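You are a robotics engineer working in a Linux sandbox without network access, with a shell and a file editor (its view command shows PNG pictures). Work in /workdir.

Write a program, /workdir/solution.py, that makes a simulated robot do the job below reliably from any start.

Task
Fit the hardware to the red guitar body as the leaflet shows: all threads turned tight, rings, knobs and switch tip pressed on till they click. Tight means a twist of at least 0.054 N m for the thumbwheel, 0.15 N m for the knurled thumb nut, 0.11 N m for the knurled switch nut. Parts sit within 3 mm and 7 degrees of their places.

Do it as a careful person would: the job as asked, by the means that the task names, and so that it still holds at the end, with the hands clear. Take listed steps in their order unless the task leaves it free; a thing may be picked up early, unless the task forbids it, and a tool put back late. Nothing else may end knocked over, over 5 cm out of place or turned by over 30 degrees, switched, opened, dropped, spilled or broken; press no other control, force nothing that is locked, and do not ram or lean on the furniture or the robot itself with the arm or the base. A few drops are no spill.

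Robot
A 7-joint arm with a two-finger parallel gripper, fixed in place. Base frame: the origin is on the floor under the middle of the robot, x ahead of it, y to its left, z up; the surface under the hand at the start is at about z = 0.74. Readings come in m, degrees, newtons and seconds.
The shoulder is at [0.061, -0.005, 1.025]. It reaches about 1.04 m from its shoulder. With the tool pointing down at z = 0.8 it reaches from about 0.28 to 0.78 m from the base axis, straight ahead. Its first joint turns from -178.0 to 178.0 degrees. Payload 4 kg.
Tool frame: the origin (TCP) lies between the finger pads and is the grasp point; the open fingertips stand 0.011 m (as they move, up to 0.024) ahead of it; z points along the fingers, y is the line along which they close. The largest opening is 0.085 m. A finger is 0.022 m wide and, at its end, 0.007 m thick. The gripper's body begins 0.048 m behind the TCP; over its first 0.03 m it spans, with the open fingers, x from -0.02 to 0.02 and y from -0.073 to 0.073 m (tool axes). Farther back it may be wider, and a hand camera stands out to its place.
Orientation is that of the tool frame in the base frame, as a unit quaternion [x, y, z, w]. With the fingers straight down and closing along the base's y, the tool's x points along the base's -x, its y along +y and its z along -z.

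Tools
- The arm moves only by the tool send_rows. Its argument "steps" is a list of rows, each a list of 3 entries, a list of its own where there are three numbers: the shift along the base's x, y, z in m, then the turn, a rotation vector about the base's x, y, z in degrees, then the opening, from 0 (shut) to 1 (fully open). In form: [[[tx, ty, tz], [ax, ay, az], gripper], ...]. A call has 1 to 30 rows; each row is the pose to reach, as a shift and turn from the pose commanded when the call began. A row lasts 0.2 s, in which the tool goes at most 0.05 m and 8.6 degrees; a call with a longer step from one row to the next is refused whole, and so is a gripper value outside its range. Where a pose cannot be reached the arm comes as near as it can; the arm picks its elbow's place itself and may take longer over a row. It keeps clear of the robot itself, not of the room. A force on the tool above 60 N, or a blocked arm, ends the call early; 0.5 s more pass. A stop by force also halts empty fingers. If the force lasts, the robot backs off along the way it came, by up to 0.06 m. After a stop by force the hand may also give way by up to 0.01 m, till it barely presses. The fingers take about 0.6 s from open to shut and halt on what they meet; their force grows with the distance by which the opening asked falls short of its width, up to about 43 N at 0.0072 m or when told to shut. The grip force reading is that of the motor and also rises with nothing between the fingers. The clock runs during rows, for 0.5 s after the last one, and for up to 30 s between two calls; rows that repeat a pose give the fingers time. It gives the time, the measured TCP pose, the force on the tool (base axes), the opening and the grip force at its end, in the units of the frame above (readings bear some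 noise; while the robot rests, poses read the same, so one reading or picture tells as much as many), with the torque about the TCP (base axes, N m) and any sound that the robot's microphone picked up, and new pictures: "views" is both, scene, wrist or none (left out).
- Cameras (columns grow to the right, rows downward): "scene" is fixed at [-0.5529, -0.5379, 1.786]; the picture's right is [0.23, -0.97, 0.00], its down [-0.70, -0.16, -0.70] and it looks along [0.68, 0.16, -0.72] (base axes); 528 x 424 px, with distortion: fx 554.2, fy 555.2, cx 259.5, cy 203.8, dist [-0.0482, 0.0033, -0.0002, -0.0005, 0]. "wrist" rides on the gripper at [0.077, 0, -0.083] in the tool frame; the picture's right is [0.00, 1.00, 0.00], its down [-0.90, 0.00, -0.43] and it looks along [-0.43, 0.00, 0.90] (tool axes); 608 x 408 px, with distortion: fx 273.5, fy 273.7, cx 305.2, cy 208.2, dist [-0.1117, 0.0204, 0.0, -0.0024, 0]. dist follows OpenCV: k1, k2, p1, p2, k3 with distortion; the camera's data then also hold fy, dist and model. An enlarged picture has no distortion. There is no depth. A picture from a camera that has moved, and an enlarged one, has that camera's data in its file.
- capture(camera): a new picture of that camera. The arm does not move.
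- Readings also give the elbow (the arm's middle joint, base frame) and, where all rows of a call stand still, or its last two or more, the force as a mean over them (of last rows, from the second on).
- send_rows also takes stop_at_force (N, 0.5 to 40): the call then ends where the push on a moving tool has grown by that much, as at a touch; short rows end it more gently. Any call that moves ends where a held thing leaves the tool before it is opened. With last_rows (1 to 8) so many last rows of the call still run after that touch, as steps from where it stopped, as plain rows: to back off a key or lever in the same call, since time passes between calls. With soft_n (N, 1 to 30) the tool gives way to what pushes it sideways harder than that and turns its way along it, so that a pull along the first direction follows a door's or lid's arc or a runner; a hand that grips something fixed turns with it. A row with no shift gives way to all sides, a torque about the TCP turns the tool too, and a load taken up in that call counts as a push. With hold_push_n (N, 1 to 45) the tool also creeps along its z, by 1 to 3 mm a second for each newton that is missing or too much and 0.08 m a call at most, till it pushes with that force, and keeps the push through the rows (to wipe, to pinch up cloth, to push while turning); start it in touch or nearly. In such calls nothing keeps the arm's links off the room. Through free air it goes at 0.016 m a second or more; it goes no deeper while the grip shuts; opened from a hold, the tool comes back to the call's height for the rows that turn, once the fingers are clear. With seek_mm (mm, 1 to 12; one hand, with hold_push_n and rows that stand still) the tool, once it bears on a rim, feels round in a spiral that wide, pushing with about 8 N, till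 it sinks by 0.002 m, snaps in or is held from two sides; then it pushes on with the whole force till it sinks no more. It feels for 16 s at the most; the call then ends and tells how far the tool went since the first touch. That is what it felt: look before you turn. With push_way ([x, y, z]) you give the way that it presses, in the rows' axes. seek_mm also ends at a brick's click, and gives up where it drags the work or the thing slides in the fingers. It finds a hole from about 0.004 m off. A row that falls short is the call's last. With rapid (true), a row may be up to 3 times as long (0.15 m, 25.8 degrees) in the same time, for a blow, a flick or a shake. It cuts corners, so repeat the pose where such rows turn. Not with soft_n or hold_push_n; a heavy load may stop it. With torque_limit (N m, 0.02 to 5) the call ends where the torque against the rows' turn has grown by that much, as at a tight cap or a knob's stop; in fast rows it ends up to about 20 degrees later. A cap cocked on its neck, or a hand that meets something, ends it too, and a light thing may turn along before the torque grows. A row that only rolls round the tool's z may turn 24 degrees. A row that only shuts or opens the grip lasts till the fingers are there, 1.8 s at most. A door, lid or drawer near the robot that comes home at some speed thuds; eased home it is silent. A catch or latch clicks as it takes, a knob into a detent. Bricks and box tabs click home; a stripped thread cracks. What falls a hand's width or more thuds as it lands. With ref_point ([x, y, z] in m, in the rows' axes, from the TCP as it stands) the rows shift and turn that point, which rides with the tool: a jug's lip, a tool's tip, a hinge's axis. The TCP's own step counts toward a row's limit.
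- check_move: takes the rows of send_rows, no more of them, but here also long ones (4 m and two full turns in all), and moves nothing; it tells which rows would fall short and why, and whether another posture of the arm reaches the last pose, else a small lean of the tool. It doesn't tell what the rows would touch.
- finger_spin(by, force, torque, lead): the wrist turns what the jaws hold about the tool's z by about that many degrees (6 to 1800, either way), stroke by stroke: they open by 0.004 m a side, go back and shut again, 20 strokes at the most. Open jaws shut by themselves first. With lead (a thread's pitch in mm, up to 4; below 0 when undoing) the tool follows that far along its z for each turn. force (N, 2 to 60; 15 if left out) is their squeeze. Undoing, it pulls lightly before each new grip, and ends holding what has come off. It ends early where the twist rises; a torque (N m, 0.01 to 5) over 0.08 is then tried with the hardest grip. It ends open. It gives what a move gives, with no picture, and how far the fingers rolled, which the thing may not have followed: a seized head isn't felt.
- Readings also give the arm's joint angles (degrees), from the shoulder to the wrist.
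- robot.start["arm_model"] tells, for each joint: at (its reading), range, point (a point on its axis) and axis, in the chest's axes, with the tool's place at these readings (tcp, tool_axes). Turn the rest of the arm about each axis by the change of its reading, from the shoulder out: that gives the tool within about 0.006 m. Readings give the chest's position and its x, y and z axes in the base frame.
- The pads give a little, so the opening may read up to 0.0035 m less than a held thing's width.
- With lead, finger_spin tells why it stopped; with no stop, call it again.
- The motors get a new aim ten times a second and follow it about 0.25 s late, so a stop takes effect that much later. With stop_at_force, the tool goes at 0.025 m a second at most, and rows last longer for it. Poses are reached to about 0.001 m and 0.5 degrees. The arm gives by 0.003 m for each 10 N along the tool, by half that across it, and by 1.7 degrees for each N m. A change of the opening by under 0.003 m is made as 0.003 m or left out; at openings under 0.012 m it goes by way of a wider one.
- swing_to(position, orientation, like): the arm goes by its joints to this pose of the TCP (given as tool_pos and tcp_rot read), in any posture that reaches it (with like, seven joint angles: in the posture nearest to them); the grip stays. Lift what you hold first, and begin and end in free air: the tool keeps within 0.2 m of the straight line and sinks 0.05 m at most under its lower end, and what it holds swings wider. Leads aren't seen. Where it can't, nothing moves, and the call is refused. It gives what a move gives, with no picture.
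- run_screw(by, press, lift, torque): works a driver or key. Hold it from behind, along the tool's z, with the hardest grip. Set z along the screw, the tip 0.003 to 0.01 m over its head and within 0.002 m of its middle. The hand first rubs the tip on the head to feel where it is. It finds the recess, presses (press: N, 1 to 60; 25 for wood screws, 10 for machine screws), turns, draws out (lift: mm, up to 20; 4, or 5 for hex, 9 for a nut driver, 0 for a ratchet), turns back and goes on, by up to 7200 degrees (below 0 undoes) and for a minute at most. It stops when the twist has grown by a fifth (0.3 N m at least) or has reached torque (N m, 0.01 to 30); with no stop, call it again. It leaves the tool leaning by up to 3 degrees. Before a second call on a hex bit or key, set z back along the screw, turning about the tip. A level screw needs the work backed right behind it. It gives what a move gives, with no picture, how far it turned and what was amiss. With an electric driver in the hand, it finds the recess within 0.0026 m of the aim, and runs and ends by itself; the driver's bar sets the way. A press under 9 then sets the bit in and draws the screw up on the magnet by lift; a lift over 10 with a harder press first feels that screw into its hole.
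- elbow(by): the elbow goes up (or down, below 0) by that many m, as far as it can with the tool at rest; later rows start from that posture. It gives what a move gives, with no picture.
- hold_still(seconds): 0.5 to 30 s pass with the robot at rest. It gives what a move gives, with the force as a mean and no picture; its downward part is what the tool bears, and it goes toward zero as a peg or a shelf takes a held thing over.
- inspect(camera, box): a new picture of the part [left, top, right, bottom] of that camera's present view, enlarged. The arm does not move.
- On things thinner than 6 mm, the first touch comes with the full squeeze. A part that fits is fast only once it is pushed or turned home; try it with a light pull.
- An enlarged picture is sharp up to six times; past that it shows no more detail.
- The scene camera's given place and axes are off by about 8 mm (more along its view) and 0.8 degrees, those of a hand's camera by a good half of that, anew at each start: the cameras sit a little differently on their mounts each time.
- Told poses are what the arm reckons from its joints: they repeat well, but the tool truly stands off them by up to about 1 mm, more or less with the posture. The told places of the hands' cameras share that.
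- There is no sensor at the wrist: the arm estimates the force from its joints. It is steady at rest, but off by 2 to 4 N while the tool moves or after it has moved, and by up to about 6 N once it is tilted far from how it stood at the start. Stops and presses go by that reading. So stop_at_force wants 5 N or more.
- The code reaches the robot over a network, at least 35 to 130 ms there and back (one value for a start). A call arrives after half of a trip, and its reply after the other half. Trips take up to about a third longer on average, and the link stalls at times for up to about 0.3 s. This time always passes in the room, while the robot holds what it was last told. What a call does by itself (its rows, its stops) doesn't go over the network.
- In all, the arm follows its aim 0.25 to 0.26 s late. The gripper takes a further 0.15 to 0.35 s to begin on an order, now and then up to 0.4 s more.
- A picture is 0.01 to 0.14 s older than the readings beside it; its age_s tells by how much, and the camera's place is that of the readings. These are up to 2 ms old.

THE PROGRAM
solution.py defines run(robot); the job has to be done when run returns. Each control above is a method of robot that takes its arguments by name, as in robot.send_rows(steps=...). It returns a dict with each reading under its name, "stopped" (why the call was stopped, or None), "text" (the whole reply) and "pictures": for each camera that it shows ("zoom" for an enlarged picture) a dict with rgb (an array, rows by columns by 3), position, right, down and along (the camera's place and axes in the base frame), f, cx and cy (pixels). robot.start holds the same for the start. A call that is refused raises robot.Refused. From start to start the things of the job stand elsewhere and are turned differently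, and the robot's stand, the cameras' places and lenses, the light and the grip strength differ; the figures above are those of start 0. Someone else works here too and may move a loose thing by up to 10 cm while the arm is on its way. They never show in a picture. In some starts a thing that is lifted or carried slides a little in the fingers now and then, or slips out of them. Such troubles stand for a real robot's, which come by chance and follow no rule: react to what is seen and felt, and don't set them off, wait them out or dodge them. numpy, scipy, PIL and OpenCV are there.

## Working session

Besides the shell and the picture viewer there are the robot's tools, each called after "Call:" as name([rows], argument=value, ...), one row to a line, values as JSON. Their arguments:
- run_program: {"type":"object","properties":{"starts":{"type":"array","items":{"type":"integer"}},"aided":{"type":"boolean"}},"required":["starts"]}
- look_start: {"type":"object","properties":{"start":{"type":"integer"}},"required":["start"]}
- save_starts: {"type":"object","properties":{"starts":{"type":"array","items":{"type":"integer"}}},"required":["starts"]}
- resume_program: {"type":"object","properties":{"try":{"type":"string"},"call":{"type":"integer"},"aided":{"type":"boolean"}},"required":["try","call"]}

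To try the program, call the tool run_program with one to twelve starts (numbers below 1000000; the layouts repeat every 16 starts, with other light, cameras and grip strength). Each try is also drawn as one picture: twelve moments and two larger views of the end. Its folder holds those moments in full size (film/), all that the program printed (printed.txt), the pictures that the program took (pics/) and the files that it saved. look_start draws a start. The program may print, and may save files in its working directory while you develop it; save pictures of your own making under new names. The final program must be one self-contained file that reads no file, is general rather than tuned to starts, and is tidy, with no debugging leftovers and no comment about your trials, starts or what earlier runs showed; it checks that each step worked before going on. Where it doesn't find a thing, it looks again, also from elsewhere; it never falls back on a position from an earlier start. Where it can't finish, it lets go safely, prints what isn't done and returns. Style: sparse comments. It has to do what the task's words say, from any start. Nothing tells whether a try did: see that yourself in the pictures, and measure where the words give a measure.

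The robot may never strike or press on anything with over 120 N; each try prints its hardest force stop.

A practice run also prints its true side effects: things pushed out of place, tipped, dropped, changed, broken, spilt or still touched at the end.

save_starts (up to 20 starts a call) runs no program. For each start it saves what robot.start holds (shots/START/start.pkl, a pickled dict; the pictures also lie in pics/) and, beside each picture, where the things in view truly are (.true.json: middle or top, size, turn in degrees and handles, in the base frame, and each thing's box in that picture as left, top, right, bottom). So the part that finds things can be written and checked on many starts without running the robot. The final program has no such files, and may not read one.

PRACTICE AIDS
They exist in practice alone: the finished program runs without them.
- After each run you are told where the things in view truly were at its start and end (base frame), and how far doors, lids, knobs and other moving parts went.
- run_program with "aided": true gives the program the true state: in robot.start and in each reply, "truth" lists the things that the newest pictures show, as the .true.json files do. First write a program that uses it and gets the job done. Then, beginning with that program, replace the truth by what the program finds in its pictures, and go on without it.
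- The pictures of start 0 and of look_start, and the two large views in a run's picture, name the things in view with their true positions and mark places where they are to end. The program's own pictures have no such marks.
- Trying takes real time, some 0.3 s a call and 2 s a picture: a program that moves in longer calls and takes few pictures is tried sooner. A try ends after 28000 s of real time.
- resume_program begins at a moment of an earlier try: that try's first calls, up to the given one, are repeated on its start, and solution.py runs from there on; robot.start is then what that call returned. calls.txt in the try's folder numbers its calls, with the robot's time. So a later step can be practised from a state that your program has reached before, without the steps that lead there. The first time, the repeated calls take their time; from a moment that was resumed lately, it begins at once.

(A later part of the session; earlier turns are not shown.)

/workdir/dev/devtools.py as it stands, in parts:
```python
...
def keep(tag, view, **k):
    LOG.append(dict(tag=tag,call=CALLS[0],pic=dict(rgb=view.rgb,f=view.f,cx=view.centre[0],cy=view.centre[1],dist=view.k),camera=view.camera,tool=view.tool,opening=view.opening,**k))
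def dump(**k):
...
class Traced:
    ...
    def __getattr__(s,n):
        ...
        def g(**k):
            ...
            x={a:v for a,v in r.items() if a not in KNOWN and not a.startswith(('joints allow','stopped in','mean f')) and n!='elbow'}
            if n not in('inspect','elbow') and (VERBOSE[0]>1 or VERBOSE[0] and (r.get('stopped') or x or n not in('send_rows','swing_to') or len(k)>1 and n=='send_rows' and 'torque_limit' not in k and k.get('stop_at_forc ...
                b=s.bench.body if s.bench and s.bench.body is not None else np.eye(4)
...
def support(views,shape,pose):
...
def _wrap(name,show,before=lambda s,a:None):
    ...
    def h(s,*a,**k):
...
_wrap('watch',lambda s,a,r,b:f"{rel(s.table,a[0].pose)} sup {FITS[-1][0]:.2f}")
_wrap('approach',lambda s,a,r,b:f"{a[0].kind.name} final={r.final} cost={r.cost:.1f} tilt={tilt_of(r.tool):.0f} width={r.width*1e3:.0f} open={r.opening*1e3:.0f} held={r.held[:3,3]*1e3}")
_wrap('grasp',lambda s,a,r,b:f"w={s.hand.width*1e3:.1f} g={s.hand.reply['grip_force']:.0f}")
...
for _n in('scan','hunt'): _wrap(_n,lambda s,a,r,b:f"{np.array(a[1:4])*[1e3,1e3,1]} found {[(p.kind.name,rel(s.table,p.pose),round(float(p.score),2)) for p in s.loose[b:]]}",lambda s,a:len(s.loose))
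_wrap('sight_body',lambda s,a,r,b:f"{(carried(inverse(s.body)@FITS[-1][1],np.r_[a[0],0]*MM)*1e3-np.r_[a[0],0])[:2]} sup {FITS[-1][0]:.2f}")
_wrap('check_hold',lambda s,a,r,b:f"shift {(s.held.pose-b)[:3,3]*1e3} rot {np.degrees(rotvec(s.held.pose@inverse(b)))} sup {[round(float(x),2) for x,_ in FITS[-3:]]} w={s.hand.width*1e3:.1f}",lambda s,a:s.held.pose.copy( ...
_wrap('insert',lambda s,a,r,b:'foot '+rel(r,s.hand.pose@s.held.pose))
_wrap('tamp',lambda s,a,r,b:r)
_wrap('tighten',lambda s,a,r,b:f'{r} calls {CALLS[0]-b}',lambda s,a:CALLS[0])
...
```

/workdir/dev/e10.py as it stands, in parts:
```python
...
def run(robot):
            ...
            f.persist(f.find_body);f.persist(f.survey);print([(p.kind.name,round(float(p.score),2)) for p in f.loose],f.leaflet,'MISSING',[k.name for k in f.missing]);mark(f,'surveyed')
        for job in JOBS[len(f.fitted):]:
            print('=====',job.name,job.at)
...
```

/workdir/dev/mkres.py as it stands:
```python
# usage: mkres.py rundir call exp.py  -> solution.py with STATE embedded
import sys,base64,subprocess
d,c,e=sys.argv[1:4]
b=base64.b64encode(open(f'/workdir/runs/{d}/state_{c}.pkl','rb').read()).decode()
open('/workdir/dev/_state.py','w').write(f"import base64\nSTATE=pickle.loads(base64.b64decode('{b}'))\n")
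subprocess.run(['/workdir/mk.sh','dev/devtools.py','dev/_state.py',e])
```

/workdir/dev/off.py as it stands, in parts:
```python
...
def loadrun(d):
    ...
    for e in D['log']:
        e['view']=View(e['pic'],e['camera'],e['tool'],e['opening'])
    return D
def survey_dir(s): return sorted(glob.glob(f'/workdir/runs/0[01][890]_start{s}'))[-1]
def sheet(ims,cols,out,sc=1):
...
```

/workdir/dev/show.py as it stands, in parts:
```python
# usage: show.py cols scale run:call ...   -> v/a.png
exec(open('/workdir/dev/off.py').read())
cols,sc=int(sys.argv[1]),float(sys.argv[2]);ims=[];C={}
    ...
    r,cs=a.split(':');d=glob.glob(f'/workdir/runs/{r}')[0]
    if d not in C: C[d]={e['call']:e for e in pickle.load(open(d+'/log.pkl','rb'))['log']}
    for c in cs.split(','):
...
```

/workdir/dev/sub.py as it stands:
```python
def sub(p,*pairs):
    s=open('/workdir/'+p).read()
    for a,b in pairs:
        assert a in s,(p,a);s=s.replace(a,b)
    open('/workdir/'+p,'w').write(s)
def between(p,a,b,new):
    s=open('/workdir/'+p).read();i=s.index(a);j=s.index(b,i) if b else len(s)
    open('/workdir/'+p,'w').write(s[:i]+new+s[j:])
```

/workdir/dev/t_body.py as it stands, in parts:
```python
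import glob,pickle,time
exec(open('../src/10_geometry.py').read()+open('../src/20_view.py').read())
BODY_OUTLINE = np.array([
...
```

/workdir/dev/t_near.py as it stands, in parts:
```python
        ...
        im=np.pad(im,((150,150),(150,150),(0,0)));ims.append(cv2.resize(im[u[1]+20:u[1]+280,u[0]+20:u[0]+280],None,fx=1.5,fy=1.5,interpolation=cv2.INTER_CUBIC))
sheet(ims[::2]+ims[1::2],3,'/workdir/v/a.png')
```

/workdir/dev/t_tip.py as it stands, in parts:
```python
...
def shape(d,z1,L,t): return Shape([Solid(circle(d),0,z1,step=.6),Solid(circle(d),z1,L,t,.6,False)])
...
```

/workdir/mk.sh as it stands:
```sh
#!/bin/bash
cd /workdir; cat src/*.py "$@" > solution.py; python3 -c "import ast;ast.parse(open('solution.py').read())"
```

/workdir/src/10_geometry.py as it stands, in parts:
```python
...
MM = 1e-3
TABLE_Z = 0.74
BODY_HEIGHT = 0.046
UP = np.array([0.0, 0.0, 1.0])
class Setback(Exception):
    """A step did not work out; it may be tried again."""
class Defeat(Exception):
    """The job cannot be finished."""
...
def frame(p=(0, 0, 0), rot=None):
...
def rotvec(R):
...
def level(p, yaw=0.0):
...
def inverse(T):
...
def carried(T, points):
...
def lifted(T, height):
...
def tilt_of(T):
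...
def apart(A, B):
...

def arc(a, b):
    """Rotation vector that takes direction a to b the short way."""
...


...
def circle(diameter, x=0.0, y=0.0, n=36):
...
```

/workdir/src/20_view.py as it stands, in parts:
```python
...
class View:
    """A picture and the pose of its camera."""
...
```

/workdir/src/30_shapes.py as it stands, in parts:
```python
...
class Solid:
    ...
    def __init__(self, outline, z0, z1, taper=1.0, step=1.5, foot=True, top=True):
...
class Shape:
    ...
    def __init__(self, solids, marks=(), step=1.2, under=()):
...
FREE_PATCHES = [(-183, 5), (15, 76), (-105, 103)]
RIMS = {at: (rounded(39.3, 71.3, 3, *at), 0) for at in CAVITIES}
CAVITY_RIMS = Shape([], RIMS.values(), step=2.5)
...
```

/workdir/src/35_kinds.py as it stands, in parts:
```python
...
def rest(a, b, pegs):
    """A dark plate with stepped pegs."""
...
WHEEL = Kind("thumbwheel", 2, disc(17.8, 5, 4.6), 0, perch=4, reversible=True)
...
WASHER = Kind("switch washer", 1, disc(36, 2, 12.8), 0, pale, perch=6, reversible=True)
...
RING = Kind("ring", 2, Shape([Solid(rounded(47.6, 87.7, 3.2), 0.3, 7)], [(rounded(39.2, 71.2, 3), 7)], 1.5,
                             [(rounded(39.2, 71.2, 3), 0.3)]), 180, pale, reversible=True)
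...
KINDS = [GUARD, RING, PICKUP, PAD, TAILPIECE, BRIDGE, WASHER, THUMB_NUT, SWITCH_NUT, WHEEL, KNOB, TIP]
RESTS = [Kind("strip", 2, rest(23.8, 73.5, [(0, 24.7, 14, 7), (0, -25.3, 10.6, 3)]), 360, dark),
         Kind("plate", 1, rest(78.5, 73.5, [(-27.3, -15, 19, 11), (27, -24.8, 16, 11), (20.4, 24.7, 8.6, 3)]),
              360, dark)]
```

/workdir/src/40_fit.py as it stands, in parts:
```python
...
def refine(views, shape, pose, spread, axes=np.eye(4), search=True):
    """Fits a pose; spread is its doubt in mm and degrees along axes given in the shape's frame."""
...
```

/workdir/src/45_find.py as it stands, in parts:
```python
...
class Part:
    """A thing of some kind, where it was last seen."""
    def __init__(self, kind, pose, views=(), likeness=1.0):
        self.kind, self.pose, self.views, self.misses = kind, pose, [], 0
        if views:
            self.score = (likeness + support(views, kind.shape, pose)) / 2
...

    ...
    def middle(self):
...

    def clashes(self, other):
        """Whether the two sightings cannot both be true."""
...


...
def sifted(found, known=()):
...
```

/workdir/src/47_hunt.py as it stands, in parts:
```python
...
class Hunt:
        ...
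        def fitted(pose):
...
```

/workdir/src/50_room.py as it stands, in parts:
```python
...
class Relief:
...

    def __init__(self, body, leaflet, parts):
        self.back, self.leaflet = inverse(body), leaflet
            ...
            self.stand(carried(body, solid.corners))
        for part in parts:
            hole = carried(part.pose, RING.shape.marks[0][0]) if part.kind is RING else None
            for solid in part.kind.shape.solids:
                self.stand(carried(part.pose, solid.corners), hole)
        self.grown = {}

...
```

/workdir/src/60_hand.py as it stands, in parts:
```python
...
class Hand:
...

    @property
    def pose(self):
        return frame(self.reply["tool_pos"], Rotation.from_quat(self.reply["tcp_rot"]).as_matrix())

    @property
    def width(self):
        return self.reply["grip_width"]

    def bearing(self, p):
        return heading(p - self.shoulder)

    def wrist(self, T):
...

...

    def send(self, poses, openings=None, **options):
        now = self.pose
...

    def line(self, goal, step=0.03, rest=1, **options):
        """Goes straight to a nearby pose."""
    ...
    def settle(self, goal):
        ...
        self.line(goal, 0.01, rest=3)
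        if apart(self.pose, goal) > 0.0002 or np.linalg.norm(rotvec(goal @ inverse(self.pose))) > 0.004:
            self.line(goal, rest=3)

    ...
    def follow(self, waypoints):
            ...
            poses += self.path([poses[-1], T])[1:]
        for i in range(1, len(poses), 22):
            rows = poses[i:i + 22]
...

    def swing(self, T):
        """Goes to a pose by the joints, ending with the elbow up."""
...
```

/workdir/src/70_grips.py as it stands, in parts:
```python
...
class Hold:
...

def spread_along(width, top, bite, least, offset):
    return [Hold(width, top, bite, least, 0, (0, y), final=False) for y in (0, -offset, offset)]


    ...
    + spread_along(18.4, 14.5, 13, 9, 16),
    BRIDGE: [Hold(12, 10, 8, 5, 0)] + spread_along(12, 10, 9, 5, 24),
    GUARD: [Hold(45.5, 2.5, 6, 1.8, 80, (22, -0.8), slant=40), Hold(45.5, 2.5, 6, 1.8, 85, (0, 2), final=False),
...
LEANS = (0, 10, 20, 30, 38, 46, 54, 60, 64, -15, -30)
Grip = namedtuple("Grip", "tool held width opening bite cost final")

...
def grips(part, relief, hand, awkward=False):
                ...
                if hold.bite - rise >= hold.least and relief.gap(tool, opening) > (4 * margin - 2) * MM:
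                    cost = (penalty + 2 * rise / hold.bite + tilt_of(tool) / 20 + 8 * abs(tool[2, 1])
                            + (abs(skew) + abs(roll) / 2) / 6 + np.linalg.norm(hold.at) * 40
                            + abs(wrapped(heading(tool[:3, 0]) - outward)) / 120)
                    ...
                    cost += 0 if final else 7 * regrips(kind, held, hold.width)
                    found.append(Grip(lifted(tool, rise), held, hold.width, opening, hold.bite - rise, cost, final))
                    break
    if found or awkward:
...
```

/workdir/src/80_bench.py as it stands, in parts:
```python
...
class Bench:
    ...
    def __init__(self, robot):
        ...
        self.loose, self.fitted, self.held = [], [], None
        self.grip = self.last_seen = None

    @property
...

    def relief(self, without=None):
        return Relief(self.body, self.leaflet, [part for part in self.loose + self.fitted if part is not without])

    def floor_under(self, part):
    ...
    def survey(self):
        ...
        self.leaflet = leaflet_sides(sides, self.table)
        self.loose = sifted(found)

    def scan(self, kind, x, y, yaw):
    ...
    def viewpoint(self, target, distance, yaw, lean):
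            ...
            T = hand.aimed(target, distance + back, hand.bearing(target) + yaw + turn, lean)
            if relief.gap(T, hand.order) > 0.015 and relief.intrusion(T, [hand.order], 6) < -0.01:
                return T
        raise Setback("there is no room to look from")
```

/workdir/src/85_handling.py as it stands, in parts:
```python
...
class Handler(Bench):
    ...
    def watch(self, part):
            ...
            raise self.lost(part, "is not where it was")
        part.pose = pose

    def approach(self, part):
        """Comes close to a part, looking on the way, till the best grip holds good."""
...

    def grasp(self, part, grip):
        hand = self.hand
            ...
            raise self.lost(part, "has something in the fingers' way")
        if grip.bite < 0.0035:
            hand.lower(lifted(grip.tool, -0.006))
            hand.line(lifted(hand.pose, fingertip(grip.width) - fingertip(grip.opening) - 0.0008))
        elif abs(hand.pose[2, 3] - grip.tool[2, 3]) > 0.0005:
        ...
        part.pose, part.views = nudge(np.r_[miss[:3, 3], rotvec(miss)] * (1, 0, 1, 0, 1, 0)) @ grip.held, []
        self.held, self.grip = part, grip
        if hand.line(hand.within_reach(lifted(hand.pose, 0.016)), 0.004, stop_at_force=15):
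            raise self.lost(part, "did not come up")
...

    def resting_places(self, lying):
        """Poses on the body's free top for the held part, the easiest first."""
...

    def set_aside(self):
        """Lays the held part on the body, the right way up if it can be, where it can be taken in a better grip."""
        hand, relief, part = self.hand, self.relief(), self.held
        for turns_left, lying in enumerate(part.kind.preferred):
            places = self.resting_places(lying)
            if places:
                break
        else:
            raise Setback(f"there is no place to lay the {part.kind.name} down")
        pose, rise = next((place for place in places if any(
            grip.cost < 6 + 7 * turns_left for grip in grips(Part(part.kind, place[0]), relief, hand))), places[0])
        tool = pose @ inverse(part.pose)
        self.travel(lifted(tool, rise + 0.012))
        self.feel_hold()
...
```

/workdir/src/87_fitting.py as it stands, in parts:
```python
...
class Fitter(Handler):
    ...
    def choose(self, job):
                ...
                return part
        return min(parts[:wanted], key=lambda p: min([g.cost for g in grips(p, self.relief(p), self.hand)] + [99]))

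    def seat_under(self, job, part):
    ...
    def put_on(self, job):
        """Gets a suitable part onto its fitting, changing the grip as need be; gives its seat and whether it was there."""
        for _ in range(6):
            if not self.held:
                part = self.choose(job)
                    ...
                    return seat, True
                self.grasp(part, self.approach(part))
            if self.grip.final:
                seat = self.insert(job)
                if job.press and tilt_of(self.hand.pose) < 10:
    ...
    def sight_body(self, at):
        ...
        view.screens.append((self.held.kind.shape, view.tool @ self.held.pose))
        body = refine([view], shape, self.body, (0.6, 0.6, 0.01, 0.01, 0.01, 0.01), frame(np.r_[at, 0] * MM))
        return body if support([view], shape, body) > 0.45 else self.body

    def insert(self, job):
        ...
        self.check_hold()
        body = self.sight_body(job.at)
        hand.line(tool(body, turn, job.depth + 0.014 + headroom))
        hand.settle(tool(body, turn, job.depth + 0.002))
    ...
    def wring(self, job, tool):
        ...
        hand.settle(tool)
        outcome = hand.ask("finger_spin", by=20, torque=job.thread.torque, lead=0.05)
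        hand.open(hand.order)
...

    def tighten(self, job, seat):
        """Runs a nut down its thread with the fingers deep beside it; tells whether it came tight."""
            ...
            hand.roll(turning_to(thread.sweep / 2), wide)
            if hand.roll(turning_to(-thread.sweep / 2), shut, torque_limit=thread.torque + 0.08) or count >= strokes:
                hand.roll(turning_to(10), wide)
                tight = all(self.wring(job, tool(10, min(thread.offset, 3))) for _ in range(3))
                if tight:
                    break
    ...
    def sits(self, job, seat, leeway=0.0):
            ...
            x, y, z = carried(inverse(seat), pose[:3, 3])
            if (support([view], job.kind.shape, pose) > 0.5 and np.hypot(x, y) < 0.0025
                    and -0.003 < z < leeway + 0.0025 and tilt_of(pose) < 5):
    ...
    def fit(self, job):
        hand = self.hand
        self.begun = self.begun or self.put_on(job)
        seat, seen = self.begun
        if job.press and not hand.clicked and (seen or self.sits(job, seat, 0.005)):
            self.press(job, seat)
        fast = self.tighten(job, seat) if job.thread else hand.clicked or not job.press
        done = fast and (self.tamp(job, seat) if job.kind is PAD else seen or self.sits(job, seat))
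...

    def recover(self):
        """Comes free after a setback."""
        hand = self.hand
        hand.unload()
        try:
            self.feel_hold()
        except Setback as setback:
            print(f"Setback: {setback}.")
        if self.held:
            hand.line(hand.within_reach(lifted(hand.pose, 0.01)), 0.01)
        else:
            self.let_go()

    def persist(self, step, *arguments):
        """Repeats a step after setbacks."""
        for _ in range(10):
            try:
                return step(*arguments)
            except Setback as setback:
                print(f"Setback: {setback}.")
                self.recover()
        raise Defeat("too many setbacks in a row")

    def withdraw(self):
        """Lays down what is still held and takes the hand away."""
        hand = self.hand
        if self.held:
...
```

```bash
cd /workdir && cp -r src dev/src_022 && cat > /tmp/ed.py <<'E'
exec(open('/workdir/dev/sub.py').read())
# ---- hand
between('src/60_hand.py','    def send(self, poses','    def line(self','''    def rows(self, poses, openings=None):
        now = self.pose
        grips = np.clip(np.divide(openings or [self.order] * len(poses), FULL_OPENING), 0, 1)
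        return [[(T[:3, 3] - now[:3, 3]).tolist(), np.degrees(rotvec(T @ inverse(now))).tolist(), float(grip)]
                for T, grip in zip(poses, grips)]

    def send(self, poses, openings=None, **options):
        return self.ask("send_rows", steps=self.rows(poses, openings), **options)

    def keeps_clear(self, *goals):
        """Whether the arm keeps off the robot's own stand on its way through the poses."""
        poses = self.path([self.pose, *goals])
        try:
            verdict = self.robot.check_move(steps=self.rows(poses[::-1][::1 + len(poses) // 8][::-1]))
        except self.robot.Refused:
            return True
        return "robot's body" not in verdict["text"]

''')
between('src/60_hand.py','        for i in range(1, len(poses), 22):','    def swing(self','''        if abs(self.reply["joint angles"][2]) > 45:
            self.ask("elbow", by=0.3)
        for i in range(1, len(poses), 22):
            rows = self.path([self.pose, poses[i]])[1:] + poses[i + 1:i + 22]
            if self.send(rows) or not alike(self.pose, rows[-1], 0.015, 6):
                raise Setback(f"the arm was held up on its way ({self.reply['stopped'] or 'out of reach'})")

''')
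sub('src/60_hand.py',('''        if apart(self.pose, goal) > 0.0002 or np.linalg.norm(rotvec(goal @ inverse(self.pose))) > 0.004:
''','''        if not alike(self.pose, goal, 0.0002, 0.23):
'''))
sub('src/10_geometry.py',('''def arc(a, b):''','''def alike(A, B, distance, degrees):
    return apart(A, B) < distance and np.degrees(np.linalg.norm(rotvec(A @ inverse(B)))) < degrees


def arc(a, b):'''))
# ---- relief
sub('src/50_room.py',('def __init__(self, body, leaflet, parts):','def __init__(self, body, leaflet, fitted, loose=()):'),
('''        for part in parts:
            hole = carried(part.pose, RING.shape.marks[0][0]) if part.kind is RING else None
            for solid in part.kind.shape.solids:
                self.stand(carried(part.pose, solid.corners), hole)
''','''        for part in [*fitted, *loose]:
            pose = lifted(part.pose, 0.0025 * (part in loose and part.kind not in RESTS))
            hole = carried(pose, RING.shape.marks[0][0]) if part.kind is RING else None
            for solid in part.kind.shape.solids:
                self.stand(carried(pose, solid.corners), hole)
'''))
sub('src/45_find.py',('''        self.kind, self.pose, self.views, self.misses = kind, pose, [], 0
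''','''        self.kind, self.pose, self.views, self.misses, self.hinders = kind, pose, [], 0, False
'''),('''    def clashes(self, other):''','''    @property
    def on_body(self):
        return self.middle[2] > TABLE_Z + BODY_HEIGHT / 2

    def gap_to(self, other):
        """The distance between the two parts' outlines as seen from above."""
        a, b = (carried(part.pose, part.kind.corners)[:, :2] for part in (self, other))
        hull = cv2.convexHull(np.float32((a[:, None] - b).reshape(-1, 2) / MM))
        return -cv2.pointPolygonTest(hull, (0, 0), True) * MM

    def clashes(self, other):'''))
# ---- grips
sub('src/70_grips.py',('"tool held width opening bite cost final"','"tool held width opening bite risk cost final"'),
('''                    cost = (penalty + 2 * rise / hold.bite + tilt_of(tool) / 20 + 8 * abs(tool[2, 1])
''','''                    risk = penalty + 3 * awkward + 4 * (rise / max(hold.bite - hold.least, 0.002)) ** 2
                    cost = (risk + rise / hold.bite + tilt_of(tool) / 20 + 8 * abs(tool[2, 1])
'''),('''                    found.append(Grip(lifted(tool, rise), held, hold.width, opening, hold.bite - rise, cost, final))
''','''                    found.append(Grip(lifted(tool, rise), held, hold.width, opening, hold.bite - rise, risk, cost, final))
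'''))
# ---- bench
sub('src/80_bench.py',('''        self.grip = self.last_seen = None
''','''        self.grip, self.failed_grips, self.last_seen = None, [], None
'''),('''    def relief(self, without=None):
        return Relief(self.body, self.leaflet, [part for part in self.loose + self.fitted if part is not without])
''','''    def relief(self, *without):
        return Relief(self.body, self.leaflet, self.fitted, [part for part in self.loose if part not in without])
'''),('''        self.loose = sifted(found)
''','''        self.loose = [part for part in self.loose if part.on_body or part.views]
        self.loose += sifted(found, self.known)

    def take_stock(self):
        """Surveys again, and looks on the body for what is then missing."""
        self.survey()
        for kind, x in product(self.missing, (-0.11, 0.07)):
            if kind in self.missing:
                self.scan(kind, x, 0, 0)
'''),('''            if relief.gap(T, hand.order) > 0.015 and relief.intrusion(T, [hand.order], 6) < -0.01:
''','''            if relief.gap(T, hand.order) > 0.015 and relief.intrusion(T, [hand.order], 6) < -0.01 and hand.keeps_clear(T):
'''))
# ---- handling
between('src/85_handling.py','    def approach(self','    def grasp(self','''    def study(self, part):
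        """Looks from two sides at a part that may have slid askew on its rest."""
        if part.kind in (WHEEL, WASHER) and not part.views:
            for yaw in (-60, 60):
                self.travel(self.viewpoint(part.middle, 0.2, yaw, -5))
                self.watch(part)

    def best_grip(self, part):
        """The best grip that the arm can get to and that has not failed before."""
        def cost(grip):
            return grip.cost + 4 * sum(alike(grip.tool, T, 0.01, 15) for T in self.failed_grips)
        for grip in sorted(grips(part, self.relief(part), self.hand), key=cost)[:30]:
            if self.hand.keeps_clear(self.hand.within_reach(grip.tool @ frame(-0.045 * UP)), grip.tool):
                return grip
        raise self.lost(part, "cannot be gripped where it seems to lie")

    def neighbour_to_move(self, part):
        """A loose part that is too close for a safe grip on this one, if there is any."""
        def risk(target, *gone):
            return min((grip.risk for grip in grips(target, self.relief(target, *gone), self.hand)), default=99)
        near = sorted((other for other in self.loose if other is not part and other.kind not in RESTS
                       and part.gap_to(other) < 0.04), key=part.gap_to)
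        worry = risk(part) if near else 0
        if worry >= 2 and risk(part, *near) <= worry - 2:
            return min((other for other in near if risk(other) < worry), key=lambda other: risk(part, other), default=None)

    def approach(self, part):
        """Comes close to a part, looking on the way, till the best grip holds good."""
        hand = self.hand
        self.study(part)
        for looks in range(5):
            self.grip = self.best_grip(part)
            start = self.grip.tool @ frame(-0.045 * UP)
            if looks and alike(start, hand.pose, 0.008, 11.5):
                break
            hand.order = self.grip.opening
            self.travel(hand.within_reach(start))
            self.watch(part)
        return self.grip

''')
sub('src/85_handling.py',('''        if grip.bite < 0.0035:
            hand.lower(lifted(grip.tool, -0.006))
''','''        if grip.bite < 0.0035 and hand.lower(lifted(grip.tool, -0.006)) > 0.0008:
'''),('        self.held, self.grip = part, grip\n','        self.held = part\n'))
between('src/85_handling.py','    def resting_places(self','    def set_aside','''    def resting_places(self, lying, surface, patches, margin):
        """Free poses for the held part on patches of a surface, the easiest first."""
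        part, relief, places = self.held, self.relief(), []
        footprint = np.vstack([part.kind.corners * (s, s, 1) for s in (1.1, 0.6, 0.1)])
        for at, yaw in product(patches, range(0, 360, 15)):
            pose = surface @ level(np.r_[at, 0] * MM, yaw) @ lying
            under, tool = carried(pose, footprint), pose @ inverse(part.pose)
            if np.abs(np.r_[relief.heights(under, 0), relief.heights(under, margin)] - surface[2, 3]).max() < MM:
                cost, rise = self.strain(relief, tool, 0.012)
                if cost < np.inf and rise < 0.005 and tool[2, 2] < -0.4:
                    places.append((cost, pose, rise))
        return [place[1:] for place in sorted(places, key=lambda place: place[0])]

''')
between('src/85_handling.py','    def set_aside','        tool = pose @ inverse(part.pose)\n        self.travel','''    def set_aside(self):
        """Lays the held part down, the right way up if it can be, where it can be taken in a better grip."""
        hand, relief, part = self.hand, self.relief(), self.held
        grounds = [(self.body, FREE_PATCHES, 4), (self.table, TABLE_PATCHES, 16)][::-1 if part.hinders else 1]
        for (turns_left, lying), ground in product(enumerate(part.kind.preferred), grounds):
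            places = self.resting_places(lying, *ground)
            if places:
                break
        else:
            raise Setback(f"there is no place to lay the {part.kind.name} down")
        pose, rise = next((place for place in places[:40] if any(
            grip.cost < 6 + 7 * turns_left for grip in grips(Part(part.kind, place[0]), relief, hand))), places[0])
''')
sub('src/85_handling.py',('''        part.pose = pose
        self.loose.append(part)''','''        part.pose, part.hinders = pose, False
        self.loose.append(part)'''))
sub('src/30_shapes.py',('''RIMS = {at:''','''TABLE_PATCHES = list(product((-400, -350, -295, 250, 305, 360), (-135, -85, -35, 15, 65)))
RIMS = {at:'''))
# ---- fitting
sub('src/87_fitting.py',('''        return min(parts[:wanted], key=lambda p: min([g.cost for g in grips(p, self.relief(p), self.hand)] + [99]))
''','''        return min(parts[:wanted], key=lambda part: -5 * part.on_body + min(
            (grip.cost for grip in grips(part, self.relief(part), self.hand)), default=99))

    def hindrance(self, job, part):
        """A loose part that must be moved before this one can be taken and fitted."""
        place = Part(job.kind, self.body @ job.seat)
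        for other in self.loose:
            if other is not part and other.on_body and other.gap_to(place) < 0.022:
                return other
        self.study(part)
        return self.neighbour_to_move(part)
'''),('''        for _ in range(6):
            if not self.held:''','''        for _ in range(8):
            if not self.held:'''),
('''                self.grasp(part, self.approach(part))
            if self.grip.final:
''','''                target = self.hindrance(job, part) or part
                target.hinders = target is not part
                self.grasp(target, self.approach(target))
                part.views = []
            if self.grip.final and not self.held.hinders:
'''),
('''        body = refine([view], shape, self.body, (0.6, 0.6, 0.01, 0.01, 0.01, 0.01), frame(np.r_[at, 0] * MM))
        return body if support([view], shape, body) > 0.45 else self.body
''','''        fits = [refine([view], shape, self.body, (doubt, doubt, 0.01, 0.01, 0.01, 0.01), frame(np.r_[at, 0] * MM))
                for doubt in (0.6, 2.5)]
        score, body = max(((support([view], shape, fit) - 0.15 * i, fit) for i, fit in enumerate(fits)),
                          key=lambda fit: fit[0])
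        if score > 0.55 and apart(body, self.body) > 0.0012:
            for part in self.fitted:
                part.pose = body @ inverse(self.body) @ part.pose
            self.body = body
        return body if score > 0.45 else self.body
'''),
('''        hand, relief, part = self.hand, self.relief(), self.held

        def tool(body, turn''','''        hand, relief, part = self.hand, self.relief(), self.held

        def tool(body, turn'''),
('''        body = self.sight_body(job.at)
''','''        body, relief = self.sight_body(job.at), self.relief()
'''),
('''"finger_spin", by=20,''','''"finger_spin", by=14,'''),
('''    def tighten(self, job, seat):''','''    def tighten(self, job, seat, fresh):'''),
('''            if hand.roll(turning_to(-thread.sweep / 2), shut, torque_limit=thread.torque + 0.08) or count >= strokes:
                hand.roll(turning_to(10), wide)
                tight = all(self.wring(job, tool(10, min(thread.offset, 3))) for _ in range(3))
''','''            limit = {} if fresh and count < 0.8 * strokes else {"torque_limit": 0.33}
            if hand.roll(turning_to(-thread.sweep / 2), shut, **limit) or count >= strokes:
                turn = 6 + (10 if thread.offset else 15) * (1 - count % 3)
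                hand.roll(turning_to(turn), wide)
                tight = all(self.wring(job, tool(turn, min(thread.offset, 3))) for _ in range(2))
'''),
('''            if (support([view], job.kind.shape, pose) > 0.5 and''','''            if (support([view], job.kind.shape, pose) > 0.6 and'''),
('''        self.begun = self.begun or self.put_on(job)
''','''        resumed, self.begun = bool(self.begun), self.begun or self.put_on(job)
'''),
('self.tighten(job, seat) if job.thread','self.tighten(job, seat, not (seen or resumed)) if job.thread'))
between('src/87_fitting.py','    def recover(self','    def withdraw(self','''    def recover(self):
        """Comes free after a setback."""
        hand = self.hand
        if self.grip:
            self.failed_grips.append(self.grip.tool)
        hand.unload()
        self.feel_hold()
        if self.held:
            hand.line(hand.within_reach(lifted(hand.pose, 0.01)), 0.01)
        else:
            self.let_go()

    def persist(self, step, *arguments):
        """Repeats a step after setbacks, now and then taking stock of the whole bench."""
        for attempt in range(14):
            try:
                if attempt:
                    self.recover()
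                if attempt % 5 == 4 and self.loose and not self.held:
                    self.take_stock()
                return step(*arguments)
            except Setback as setback:
                print(f"Setback: {setback}.")
        raise Defeat("too many setbacks in a row")

''')
# ---- dev
sub('dev/devtools.py',("dict(rgb=view.rgb,f=","dict(jpg=cv2.imencode('.jpg',np.ascontiguousarray(view.rgb),[cv2.IMWRITE_JPEG_QUALITY,92])[1].tobytes(),f="),
("if n not in('inspect','elbow') and","if n=='check_move':\n                if 'every row' not in r['text']: print('   check',r['text'][:110])\n            elif n not in('inspect','elbow') and"),
("final={r.final} cost=","final={r.final} risk={r.risk:.1f} cost="),
("_wrap('tamp'","_wrap('hindrance',lambda s,a,r,b:r and r.kind.name)\n_wrap('take_stock',lambda s,a,r,b:[k.name for k in s.missing])\n_wrap('tamp'"),
("""f"{(carried(inverse(s.body)@FITS[-1][1],np.r_[a[0],0]*MM)*1e3-np.r_[a[0],0])[:2]} sup {FITS[-1][0]:.2f}")""","""f"{((inverse(b)@r)[:2,3]*1e3)} sup {FITS[-2][0]:.2f} {FITS[-1][0]:.2f}",lambda s,a:s.body)"""))
sub('dev/off.py',("        e['view']=View(","        if 'jpg' in e['pic']: e['pic']['rgb']=cv2.imdecode(np.frombuffer(e['pic']['jpg'],np.uint8),1)\n        e['view']=View("))
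sub('dev/show.py',("pickle.load(open(d+'/log.pkl','rb'))['log']","loadrun(d)['log']"))
E
python3 /tmp/ed.py && ./mk.sh dev/devtools.py dev/e10.py && cat > dev/t_hind.py <<'E'
exec(open('/workdir/dev/off.py').read())
K={k.name:k for k in KINDS+RESTS}
class R_: pass
for s in map(int,sys.argv[1:]):
    D=loadrun(survey_dir(s));body=D['body'];zs=[e['view'] for e in D['log'] if e['tag']=='zone'];table=lifted(body,-.046)
    r=R_();r.start=pickle.load(open(f'/workdir/shots/{s}/start.pkl','rb'));f=Fitter(r);h=f.hand
    for n,P,c,sc in pickle.load(open(f'/workdir/v/find{s}.pkl','rb')):
        p=Part(K[n],lifted(P,.001));p.colour=c;f.loose.append(p)
    f.leaflet=leaflet_sides(zs,table);f.body=lifted(body,.001);out=[];t0=time.time()
    f.search=None
    for job in JOBS:
        if job.kind in f.missing:
            out.append('missing '+job.name);f.fitted.append(Part(job.kind,f.body@job.seat));continue
        p=f.choose(job);o=f.neighbour_to_move(p)
        if o:
            G=grips(p,f.relief(p),h);Go=grips(o,f.relief(o),h)
            txt=f'{job.name}(r{min([g.risk for g in G]+[99]):.1f}) MOVE {o.kind.name} gap {p.gap_to(o)*1e3:.0f} r{Go[0].risk:.1f}'
            f.loose.remove(o);o.pose=Go[0].held;f.held=o;h.reply=dict(h.reply,grip_width=Go[0].width)
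            pl=f.resting_places(o.kind.lying,f.table,TABLE_PATCHES,16);f.held=None
            txt+=f' places {len(pl)} {(carried(inverse(f.body),pl[0][0][:3,3])*1e3).round()[:2]}';o.pose=pl[0][0];f.loose.append(o)
            out.append(txt)
        G=grips(p,f.relief(p),h)
        if not G: out.append(f'{job.name} NONE')
        elif G[0].risk>1.6: out.append(f'{job.name} r{G[0].risk:.1f}/{min(g.risk for g in G):.1f} t{tilt_of(G[0].tool):.0f} {"F" if G[0].final else ""}')
        f.loose.remove(p);f.fitted.append(Part(job.kind,f.body@job.seat))
    print(s,f'{time.time()-t0:.0f}s','; '.join(out))
E
(python3 dev/t_hind.py 0 1 2 3 4 5 6 7 > v/o1.txt 2>&1 &) ; python3 dev/t_hind.py 8 9 10 11 12 13 14 15 > v/o2.txt 2>&1; sleep 5; cat v/o1.txt v/o2.txt
```

```text
8 15s thumbwheel r4.3/4.3 t0 F; thumbwheel NONE; missing thumb nut; bridge r3.0/3.0 t20 
Traceback (most recent call last):
  File "/workdir/dev/t_hind.py", line 5, in <module>
    D=loadrun(survey_dir(s));body=D['body'];zs=[e['view'] for e in D['log'] if e['tag']=='zone'];table=lifted(body,-.046)
  File "<string>", line 5, in loadrun
FileNotFoundError: [Errno 2] No such file or directory: '/workdir/runs/019_start9/log.pkl'
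```

```bash
cd /workdir && sed -i "s#sorted(glob.glob(f'/workdir/runs/0\[01\]\[890\]_start{s}'))\[-1\]#sorted(d for n in('008','009','010') for d in glob.glob(f'/workdir/runs/{n}_start{s}'))[-1]#" dev/off.py && grep -n survey_dir dev/off.py; cat dev/t_find.py; sleep 100; cat v/o1.txt
```

```text
10:def survey_dir(s): return sorted(d for n in('008','009','010') for d in glob.glob(f'/workdir/runs/{n}_start{s}'))[-1]
exec(open('/workdir/dev/off.py').read())
NM={'pickup pad':PAD,'silver pickup':PICKUP,'black pickup':PICKUP,'guitar bridge':BRIDGE,'tailpiece':TAILPIECE,'switch washer':WASHER,'pickguard':GUARD,'pickup ring':RING,'thumbwheel':WHEEL,'knurled thumb nut':THUMB_NUT,'gold knob':KNOB}
for s in map(int,sys.argv[1:]):
    D=loadrun(survey_dir(s));body=D['body'];zs=[e['view'] for e in D['log'] if e['tag']=='zone']
    t0=time.time();found=[]
    for side,vs in((-.345,zs[:3]),(.315,zs[3:])): found+=sightings(vs,KINDS+RESTS,body@frame([side,.06,-.046]),(.13,.27))
    kept=sifted(found);out=[]
    for kind in KINDS+RESTS:
        ps=[p for p in kept if p.kind is kind]
        if len(ps)!=kind.count: out.append(f'MISSING {kind.name}')
        for p in ps:
            ts=[t for t in D['truth'] if NM[t['name']] is kind]
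            t=min(ts,key=lambda t:np.linalg.norm(p.middle-t['centre'])) if ts else None
            d=(p.middle+UP*MM-t['centre'])*1e3 if t else None
            if t and np.linalg.norm(d)<20:
                if np.abs(d[:2]).max()>2.2 or p.score<.72 or t['tilt']>3: out.append(f"{kind.name} s{p.score:.2f} d{d.round(1)} tilt {tilt_of(p.pose):.0f}/{t['tilt']}")
            elif kind not in(KNOB,TIP,SWITCH_NUT,*RESTS): out.append(f'WRONG {kind.name}')
            elif p.score<.72: out.append(f'{kind.name} s{p.score:.2f} {p.colour.astype(int)}')
            if kind in RESTS and abs(wrapped(heading(p.pose[:3,0])-heading(body[:3,0])))>2: out.append(kind.name+' flipped')
    rej=[p for p in found if p not in kept and not any(p.clashes(k) for k in kept)]
    print(s,f'{time.time()-t0:.0f}s','; '.join(out),'| free rejects',[(p.kind.name,round(float(p.score),2)) for p in rej if p.score>.55 and p.kind not in RESTS])
    sheet([overlay(v,[(p.kind.shape,p.pose) for p in kept],(255,0,255)) for v in zs],2,f'/workdir/v/find{s}.png')
    pickle.dump([(p.kind.name,p.pose,p.colour,p.score) for p in kept],open(f'/workdir/v/find{s}.pkl','wb'))
0 20s thumbwheel r3.9/3.9 t0 F; thumbwheel NONE; switch washer NONE; bridge r3.0/0.0 t0 F
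1 10s thumbwheel r3.5/3.5 t0 F
2 12s thumbwheel r4.7/3.7 t0 F
3 10s thumbwheel r3.5/3.4 t0 F; thumbwheel r4.5/3.5 t0 F; missing black knob
4 13s thumbwheel r3.8/3.7 t0 F; thumbwheel r4.7/3.7 t0 F; switch washer NONE
5 18s thumbwheel r3.6/3.6 t0 F; thumbwheel NONE; switch washer NONE; bridge r3.7/3.7 t0 
6 12s missing thumbwheel; tailpiece r3.0/3.0 t54 
7 12s thumbwheel r1.8/0.8 t0 F; thumbwheel r4.0/4.0 t10 ; thumb nut r3.1/0.0 t0 F; gold knob r6.0/6.0 t64 
```

```bash
cd /workdir && python3 dev/t_hind.py 9 10 11 12 13 14 15; python3 - <<'E'
exec(open('/workdir/dev/off.py').read())
for s in range(16):
    D=pickle.load(open(survey_dir(s)+'/log.pkl','rb'));b=inverse(D['body'])
    print(s,[(t['name'][-6:],(carried(b,t['centre'])*1e3+[0,0,45]).round().astype(int).tolist(),t['tilt']) for t in D['truth'] if t['name'] in('thumbwheel','switch washer') or t['tilt']>3])
E
```

```text
9 12s thumbwheel r1.9/0.9 t0 F; thumbwheel r3.5/3.5 t0 F; tailpiece r3.0/3.0 t20 
10 10s thumbwheel r3.7/3.6 t0 F; pickguard r3.0/3.0 t30 ; missing black knob
11 11s thumbwheel r4.4/3.3 t0 F; missing thumb nut; bridge r2.1/2.1 t10 
12 11s thumbwheel r3.5/3.5 t0 F; thumbwheel r5.0/5.0 t10 ; switch washer NONE; missing black knob
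13 13s switch washer NONE; switch tip r4.7/0.0 t54 F; gold knob r3.0/3.0 t60 
14 17s thumbwheel r4.1/3.1 t0 F; switch washer NONE; missing thumb nut; pickguard r3.0/3.0 t30 ; bridge r7.7/7.7 t11 
15 11s thumbwheel r3.3/3.2 t0 F; thumbwheel r4.2/4.1 t0 F
0 [('washer', [345, 22, 6], 11), ('bwheel', [-348, -34, 7], 25), ('bwheel', [-405, -32, 4], 0)]
1 [('washer', [321, 15, 9], 0), ('bwheel', [-351, -46, 11], 0), ('bwheel', [-401, -46, 11], 0)]
2 [('washer', [321, 15, 9], 0), ('bwheel', [-350, -35, 8], 31), ('bwheel', [-401, -45, 11], 0)]
3 [('washer', [320, 16, 9], 0), ('bwheel', [-352, -45, 11], 0), ('bwheel', [-402, -46, 11], 0)]
4 [('washer', [340, 33, 6], 11), ('bwheel', [-355, -31, 4], 0), ('bwheel', [-398, -15, 4], 0)]
5 [('washer', [321, 15, 9], 0), ('bwheel', [-346, -29, 4], 0), ('bwheel', [-401, -8, 5], 10)]
6 [('washer', [321, 15, 9], 0), ('bwheel', [-352, -46, 11], 0), ('bwheel', [-404, -30, 8], 33), ('d knob', [305, 76, 8], 4)]
7 [('washer', [321, 15, 9], 0), ('bwheel', [-353, -30, 4], 0), ('bwheel', [-401, -45, 11], 0)]
8 [('washer', [322, 15, 9], 0), ('bwheel', [-350, -45, 11], 0), ('bwheel', [-398, -9, 5], 9)]
9 [('washer', [321, 16, 9], 0), ('bwheel', [-353, -27, 4], 0), ('bwheel', [-401, -45, 11], 0)]
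10 [('washer', [322, 15, 9], 0), ('bwheel', [-351, -45, 11], 0), ('bwheel', [-402, -23, 4], 0)]
11 [('washer', [295, 25, 9], 1), ('bwheel', [-352, -47, 11], 0), ('bwheel', [-405, -25, 4], 0)]
12 [('washer', [342, 25, 6], 12), ('bwheel', [-351, -45, 11], 0), ('bwheel', [-400, -30, 4], 0)]
13 [('washer', [340, 29, 6], 13), ('bwheel', [-352, -45, 11], 0), ('bwheel', [-402, -45, 11], 0)]
14 [('washer', [339, 31, 6], 12), ('bwheel', [-351, -46, 11], 0), ('bwheel', [-402, -46, 11], 0)]
15 [('washer', [322, 15, 9], 0), ('bwheel', [-351, -45, 11], 0), ('bwheel', [-402, -26, 4], 0)]
```

```bash
cd /workdir && python3 - <<'E'
exec(open('/workdir/dev/off.py').read())
K={k.name:k for k in KINDS+RESTS}
ims=[]
for s in (14,10,5,8,4,11):
    D=pickle.load(open(survey_dir(s)+'/log.pkl','rb'));body=lifted(D['body'],.001)
    parts=[Part(K[n],lifted(P,.001)) for n,P,c,sc in pickle.load(open(f'/workdir/v/find{s}.pkl','rb'))]
    R=Relief(body,(-.23,.19),[],parts)
    z=((R.z-.74)*1e3);im=np.clip(np.where(z>30,60+(z-46)*4,z*9+(z>0)*50),0,255).astype(np.uint8)[170:800,150:1130][::-1]
    im=cv2.cvtColor(im,cv2.COLOR_GRAY2RGB);cv2.putText(im,str(s),(450,60),0,1.5,(0,255,0),3)
    o=carried(inverse(body),[.06,0,1])*1e3
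    cv2.circle(im,(int(o[0]+500),int(400-o[1])),730,(255,0,0),1)
    cv2.line(im,(500-231,400-173),(690,400-173),(0,0,255),2)
    ims.append(im)
sheet(ims,2,'/workdir/v/a.png',.7)
E
```

```text
(no output)
```

View /workdir/v/a.png

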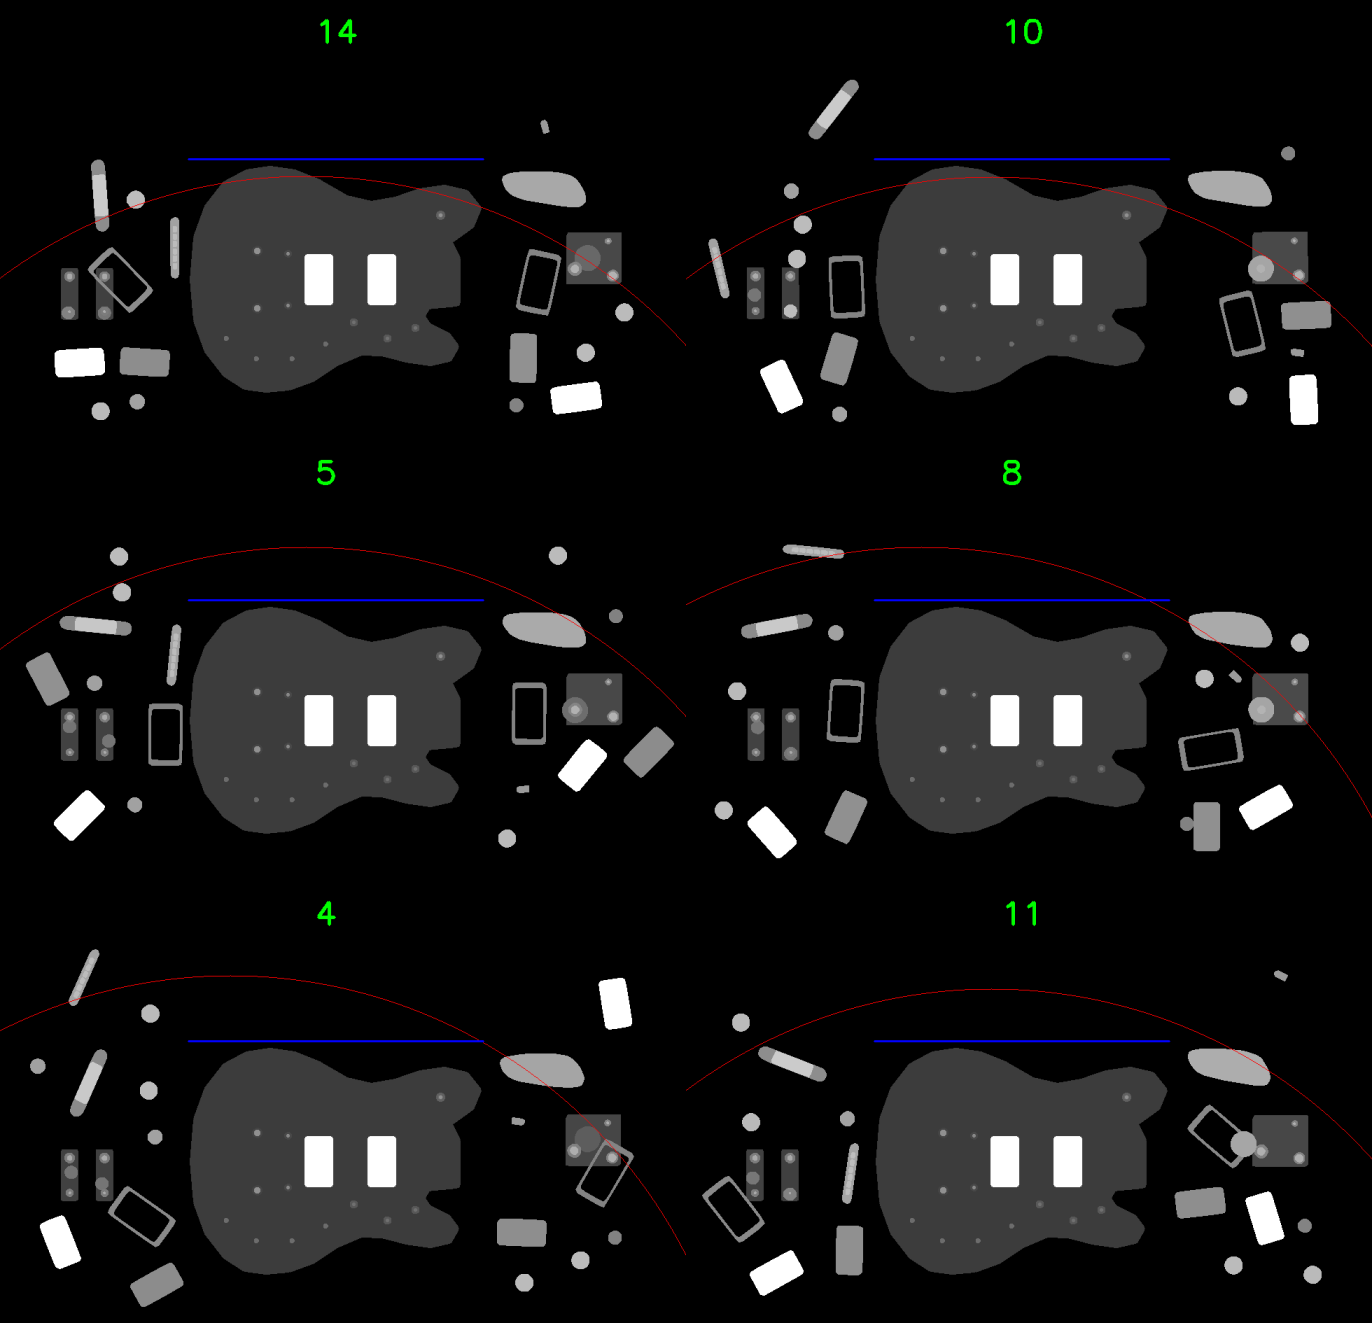

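```bash
cd /workdir && python3 - <<'E'
exec(open('/workdir/dev/sub.py').read())
sub('src/70_grips.py',('''def spread_along(width, top, bite, least, offset):
    return [Hold(width, top, bite, least, 0, (0, y), final=False) for y in (0, -offset, offset)]
''','''def spread_along(width, top, bite, least, *offsets):
    return [Hold(width, top, bite, least, 0, (0, y), final=False) for y in (0, *offsets, *np.negative(offsets))]
'''),('spread_along(12, 10, 9, 5, 24)','spread_along(12, 10, 9, 5, 20, 34)'))
sub('dev/e10.py',("for job in JOBS[len(f.fitted):]:","for job in JOBS[len(f.fitted):globals().get('LIMIT')]:"))
E
echo "LIMIT=2" > dev/_lim.py; cat dev/e10.py >> dev/_lim.py
python3 dev/t_hind.py 14 5 0; python3 dev/mkres.py 022_start6 94 dev/_lim.py
```

```text
14 17s thumbwheel r4.1/3.1 t0 F; switch washer NONE; missing thumb nut; pickguard r3.0/3.0 t30 ; bridge r6.8/6.1 t11 
5 18s thumbwheel r3.6/3.6 t0 F; thumbwheel NONE; switch washer NONE; bridge r2.3/2.3 t0 
0 19s thumbwheel r3.9/3.9 t0 F; thumbwheel NONE; switch washer NONE; bridge r3.0/0.0 t0 F
```

Call:
resume_program(try="022_start6", call=94)

```text
start 6: the program ran to its end; ended at 428 s after 78 calls; force stops 0; side effects: none; picture: runs/024_start6/film.png
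truly, at the start (base frame, m): pickup pad middle [0.657, 0.363, 0.744], turned 32.0 degrees; silver pickup middle [0.42, 0.09, 0.751], turned -30.0 degrees; pickup pad middle [0.073, 0.79, 0.744], turned -44.0 degrees; black pickup middle [-0.071, 0.615, 0.751], turned -144.0 degrees; guitar bridge middle [0.182, 0.788, 0.747], turned 9.0 degrees; tailpiece middle [0.283, 0.84, 0.747], turned -178.0 degrees; switch washer middle [0.552, 0.21, 0.749], turned -45.0 degrees; pickguard middle [0.602, 0.322, 0.749], turned -45.0 degrees; pickup ring middle [0.48, 0.237, 0.743], turned -56.0 degrees; pickup ring middle [-0.007, 0.689, 0.744], turned 1.0 degrees; thumbwheel middle [0.034, 0.643, 0.751], turned -45.0 degrees; knurled thumb nut middle [0.004, 0.464, 0.745], turned 118.0 degrees; thumbwheel middle [0.008, 0.691, 0.748], turned -54.0 degrees; knurled thumb nut middle [0.169, 0.665, 0.745], turned -130.0 degrees; gold knob middle [0.584, 0.264, 0.748], turned -58.0 degrees; gold knob middle [0.027, 0.58, 0.747], turned -10.0 degrees
truly, at the end (base frame, m): pickup pad middle [0.657, 0.363, 0.744], turned 32.0 degrees; silver pickup middle [0.42, 0.09, 0.751], turned -30.0 degrees; pickup pad middle [0.073, 0.79, 0.744], turned -44.0 degrees; black pickup middle [-0.071, 0.615, 0.751], turned -144.0 degrees; guitar bridge middle [0.182, 0.788, 0.747], turned 9.0 degrees; tailpiece middle [0.283, 0.84, 0.747], turned -178.0 degrees; switch washer middle [0.552, 0.21, 0.749], turned -45.0 degrees; pickguard middle [0.602, 0.322, 0.749], turned -45.0 degrees; pickup ring middle [0.48, 0.237, 0.743], turned -56.0 degrees; pickup ring middle [0.313, 0.575, 0.79], turned -30.0 degrees; thumbwheel middle [0.277, 0.516, 0.792], turned -88.0 degrees; knurled thumb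 nut middle [0.004, 0.464, 0.745], turned 118.0 degrees; thumbwheel middle [0.225, 0.463, 0.792], turned -44.0 degrees; knurled thumb nut middle [0.169, 0.665, 0.745], turned -130.0 degrees; gold knob middle [0.584, 0.264, 0.748], turned -58.0 degrees; gold knob middle [0.027, 0.58, 0.747], turned -10.0 degrees
                                                                                                                                                                                                                                                                                                                                                                                                                                                                                                                                                                                                                                                                                                                                                                                                                                                                                                                                                                                                                                                                                                                                                                                                                                                                                                                                                                                                                                                                                                                                                                                                                                                                                                                                                                                                                                                                                                                                                                                                                                                                                                                                                                       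                                                                                                                                                                                                                                                                                                                                                                                                                   
FITTED 2
```

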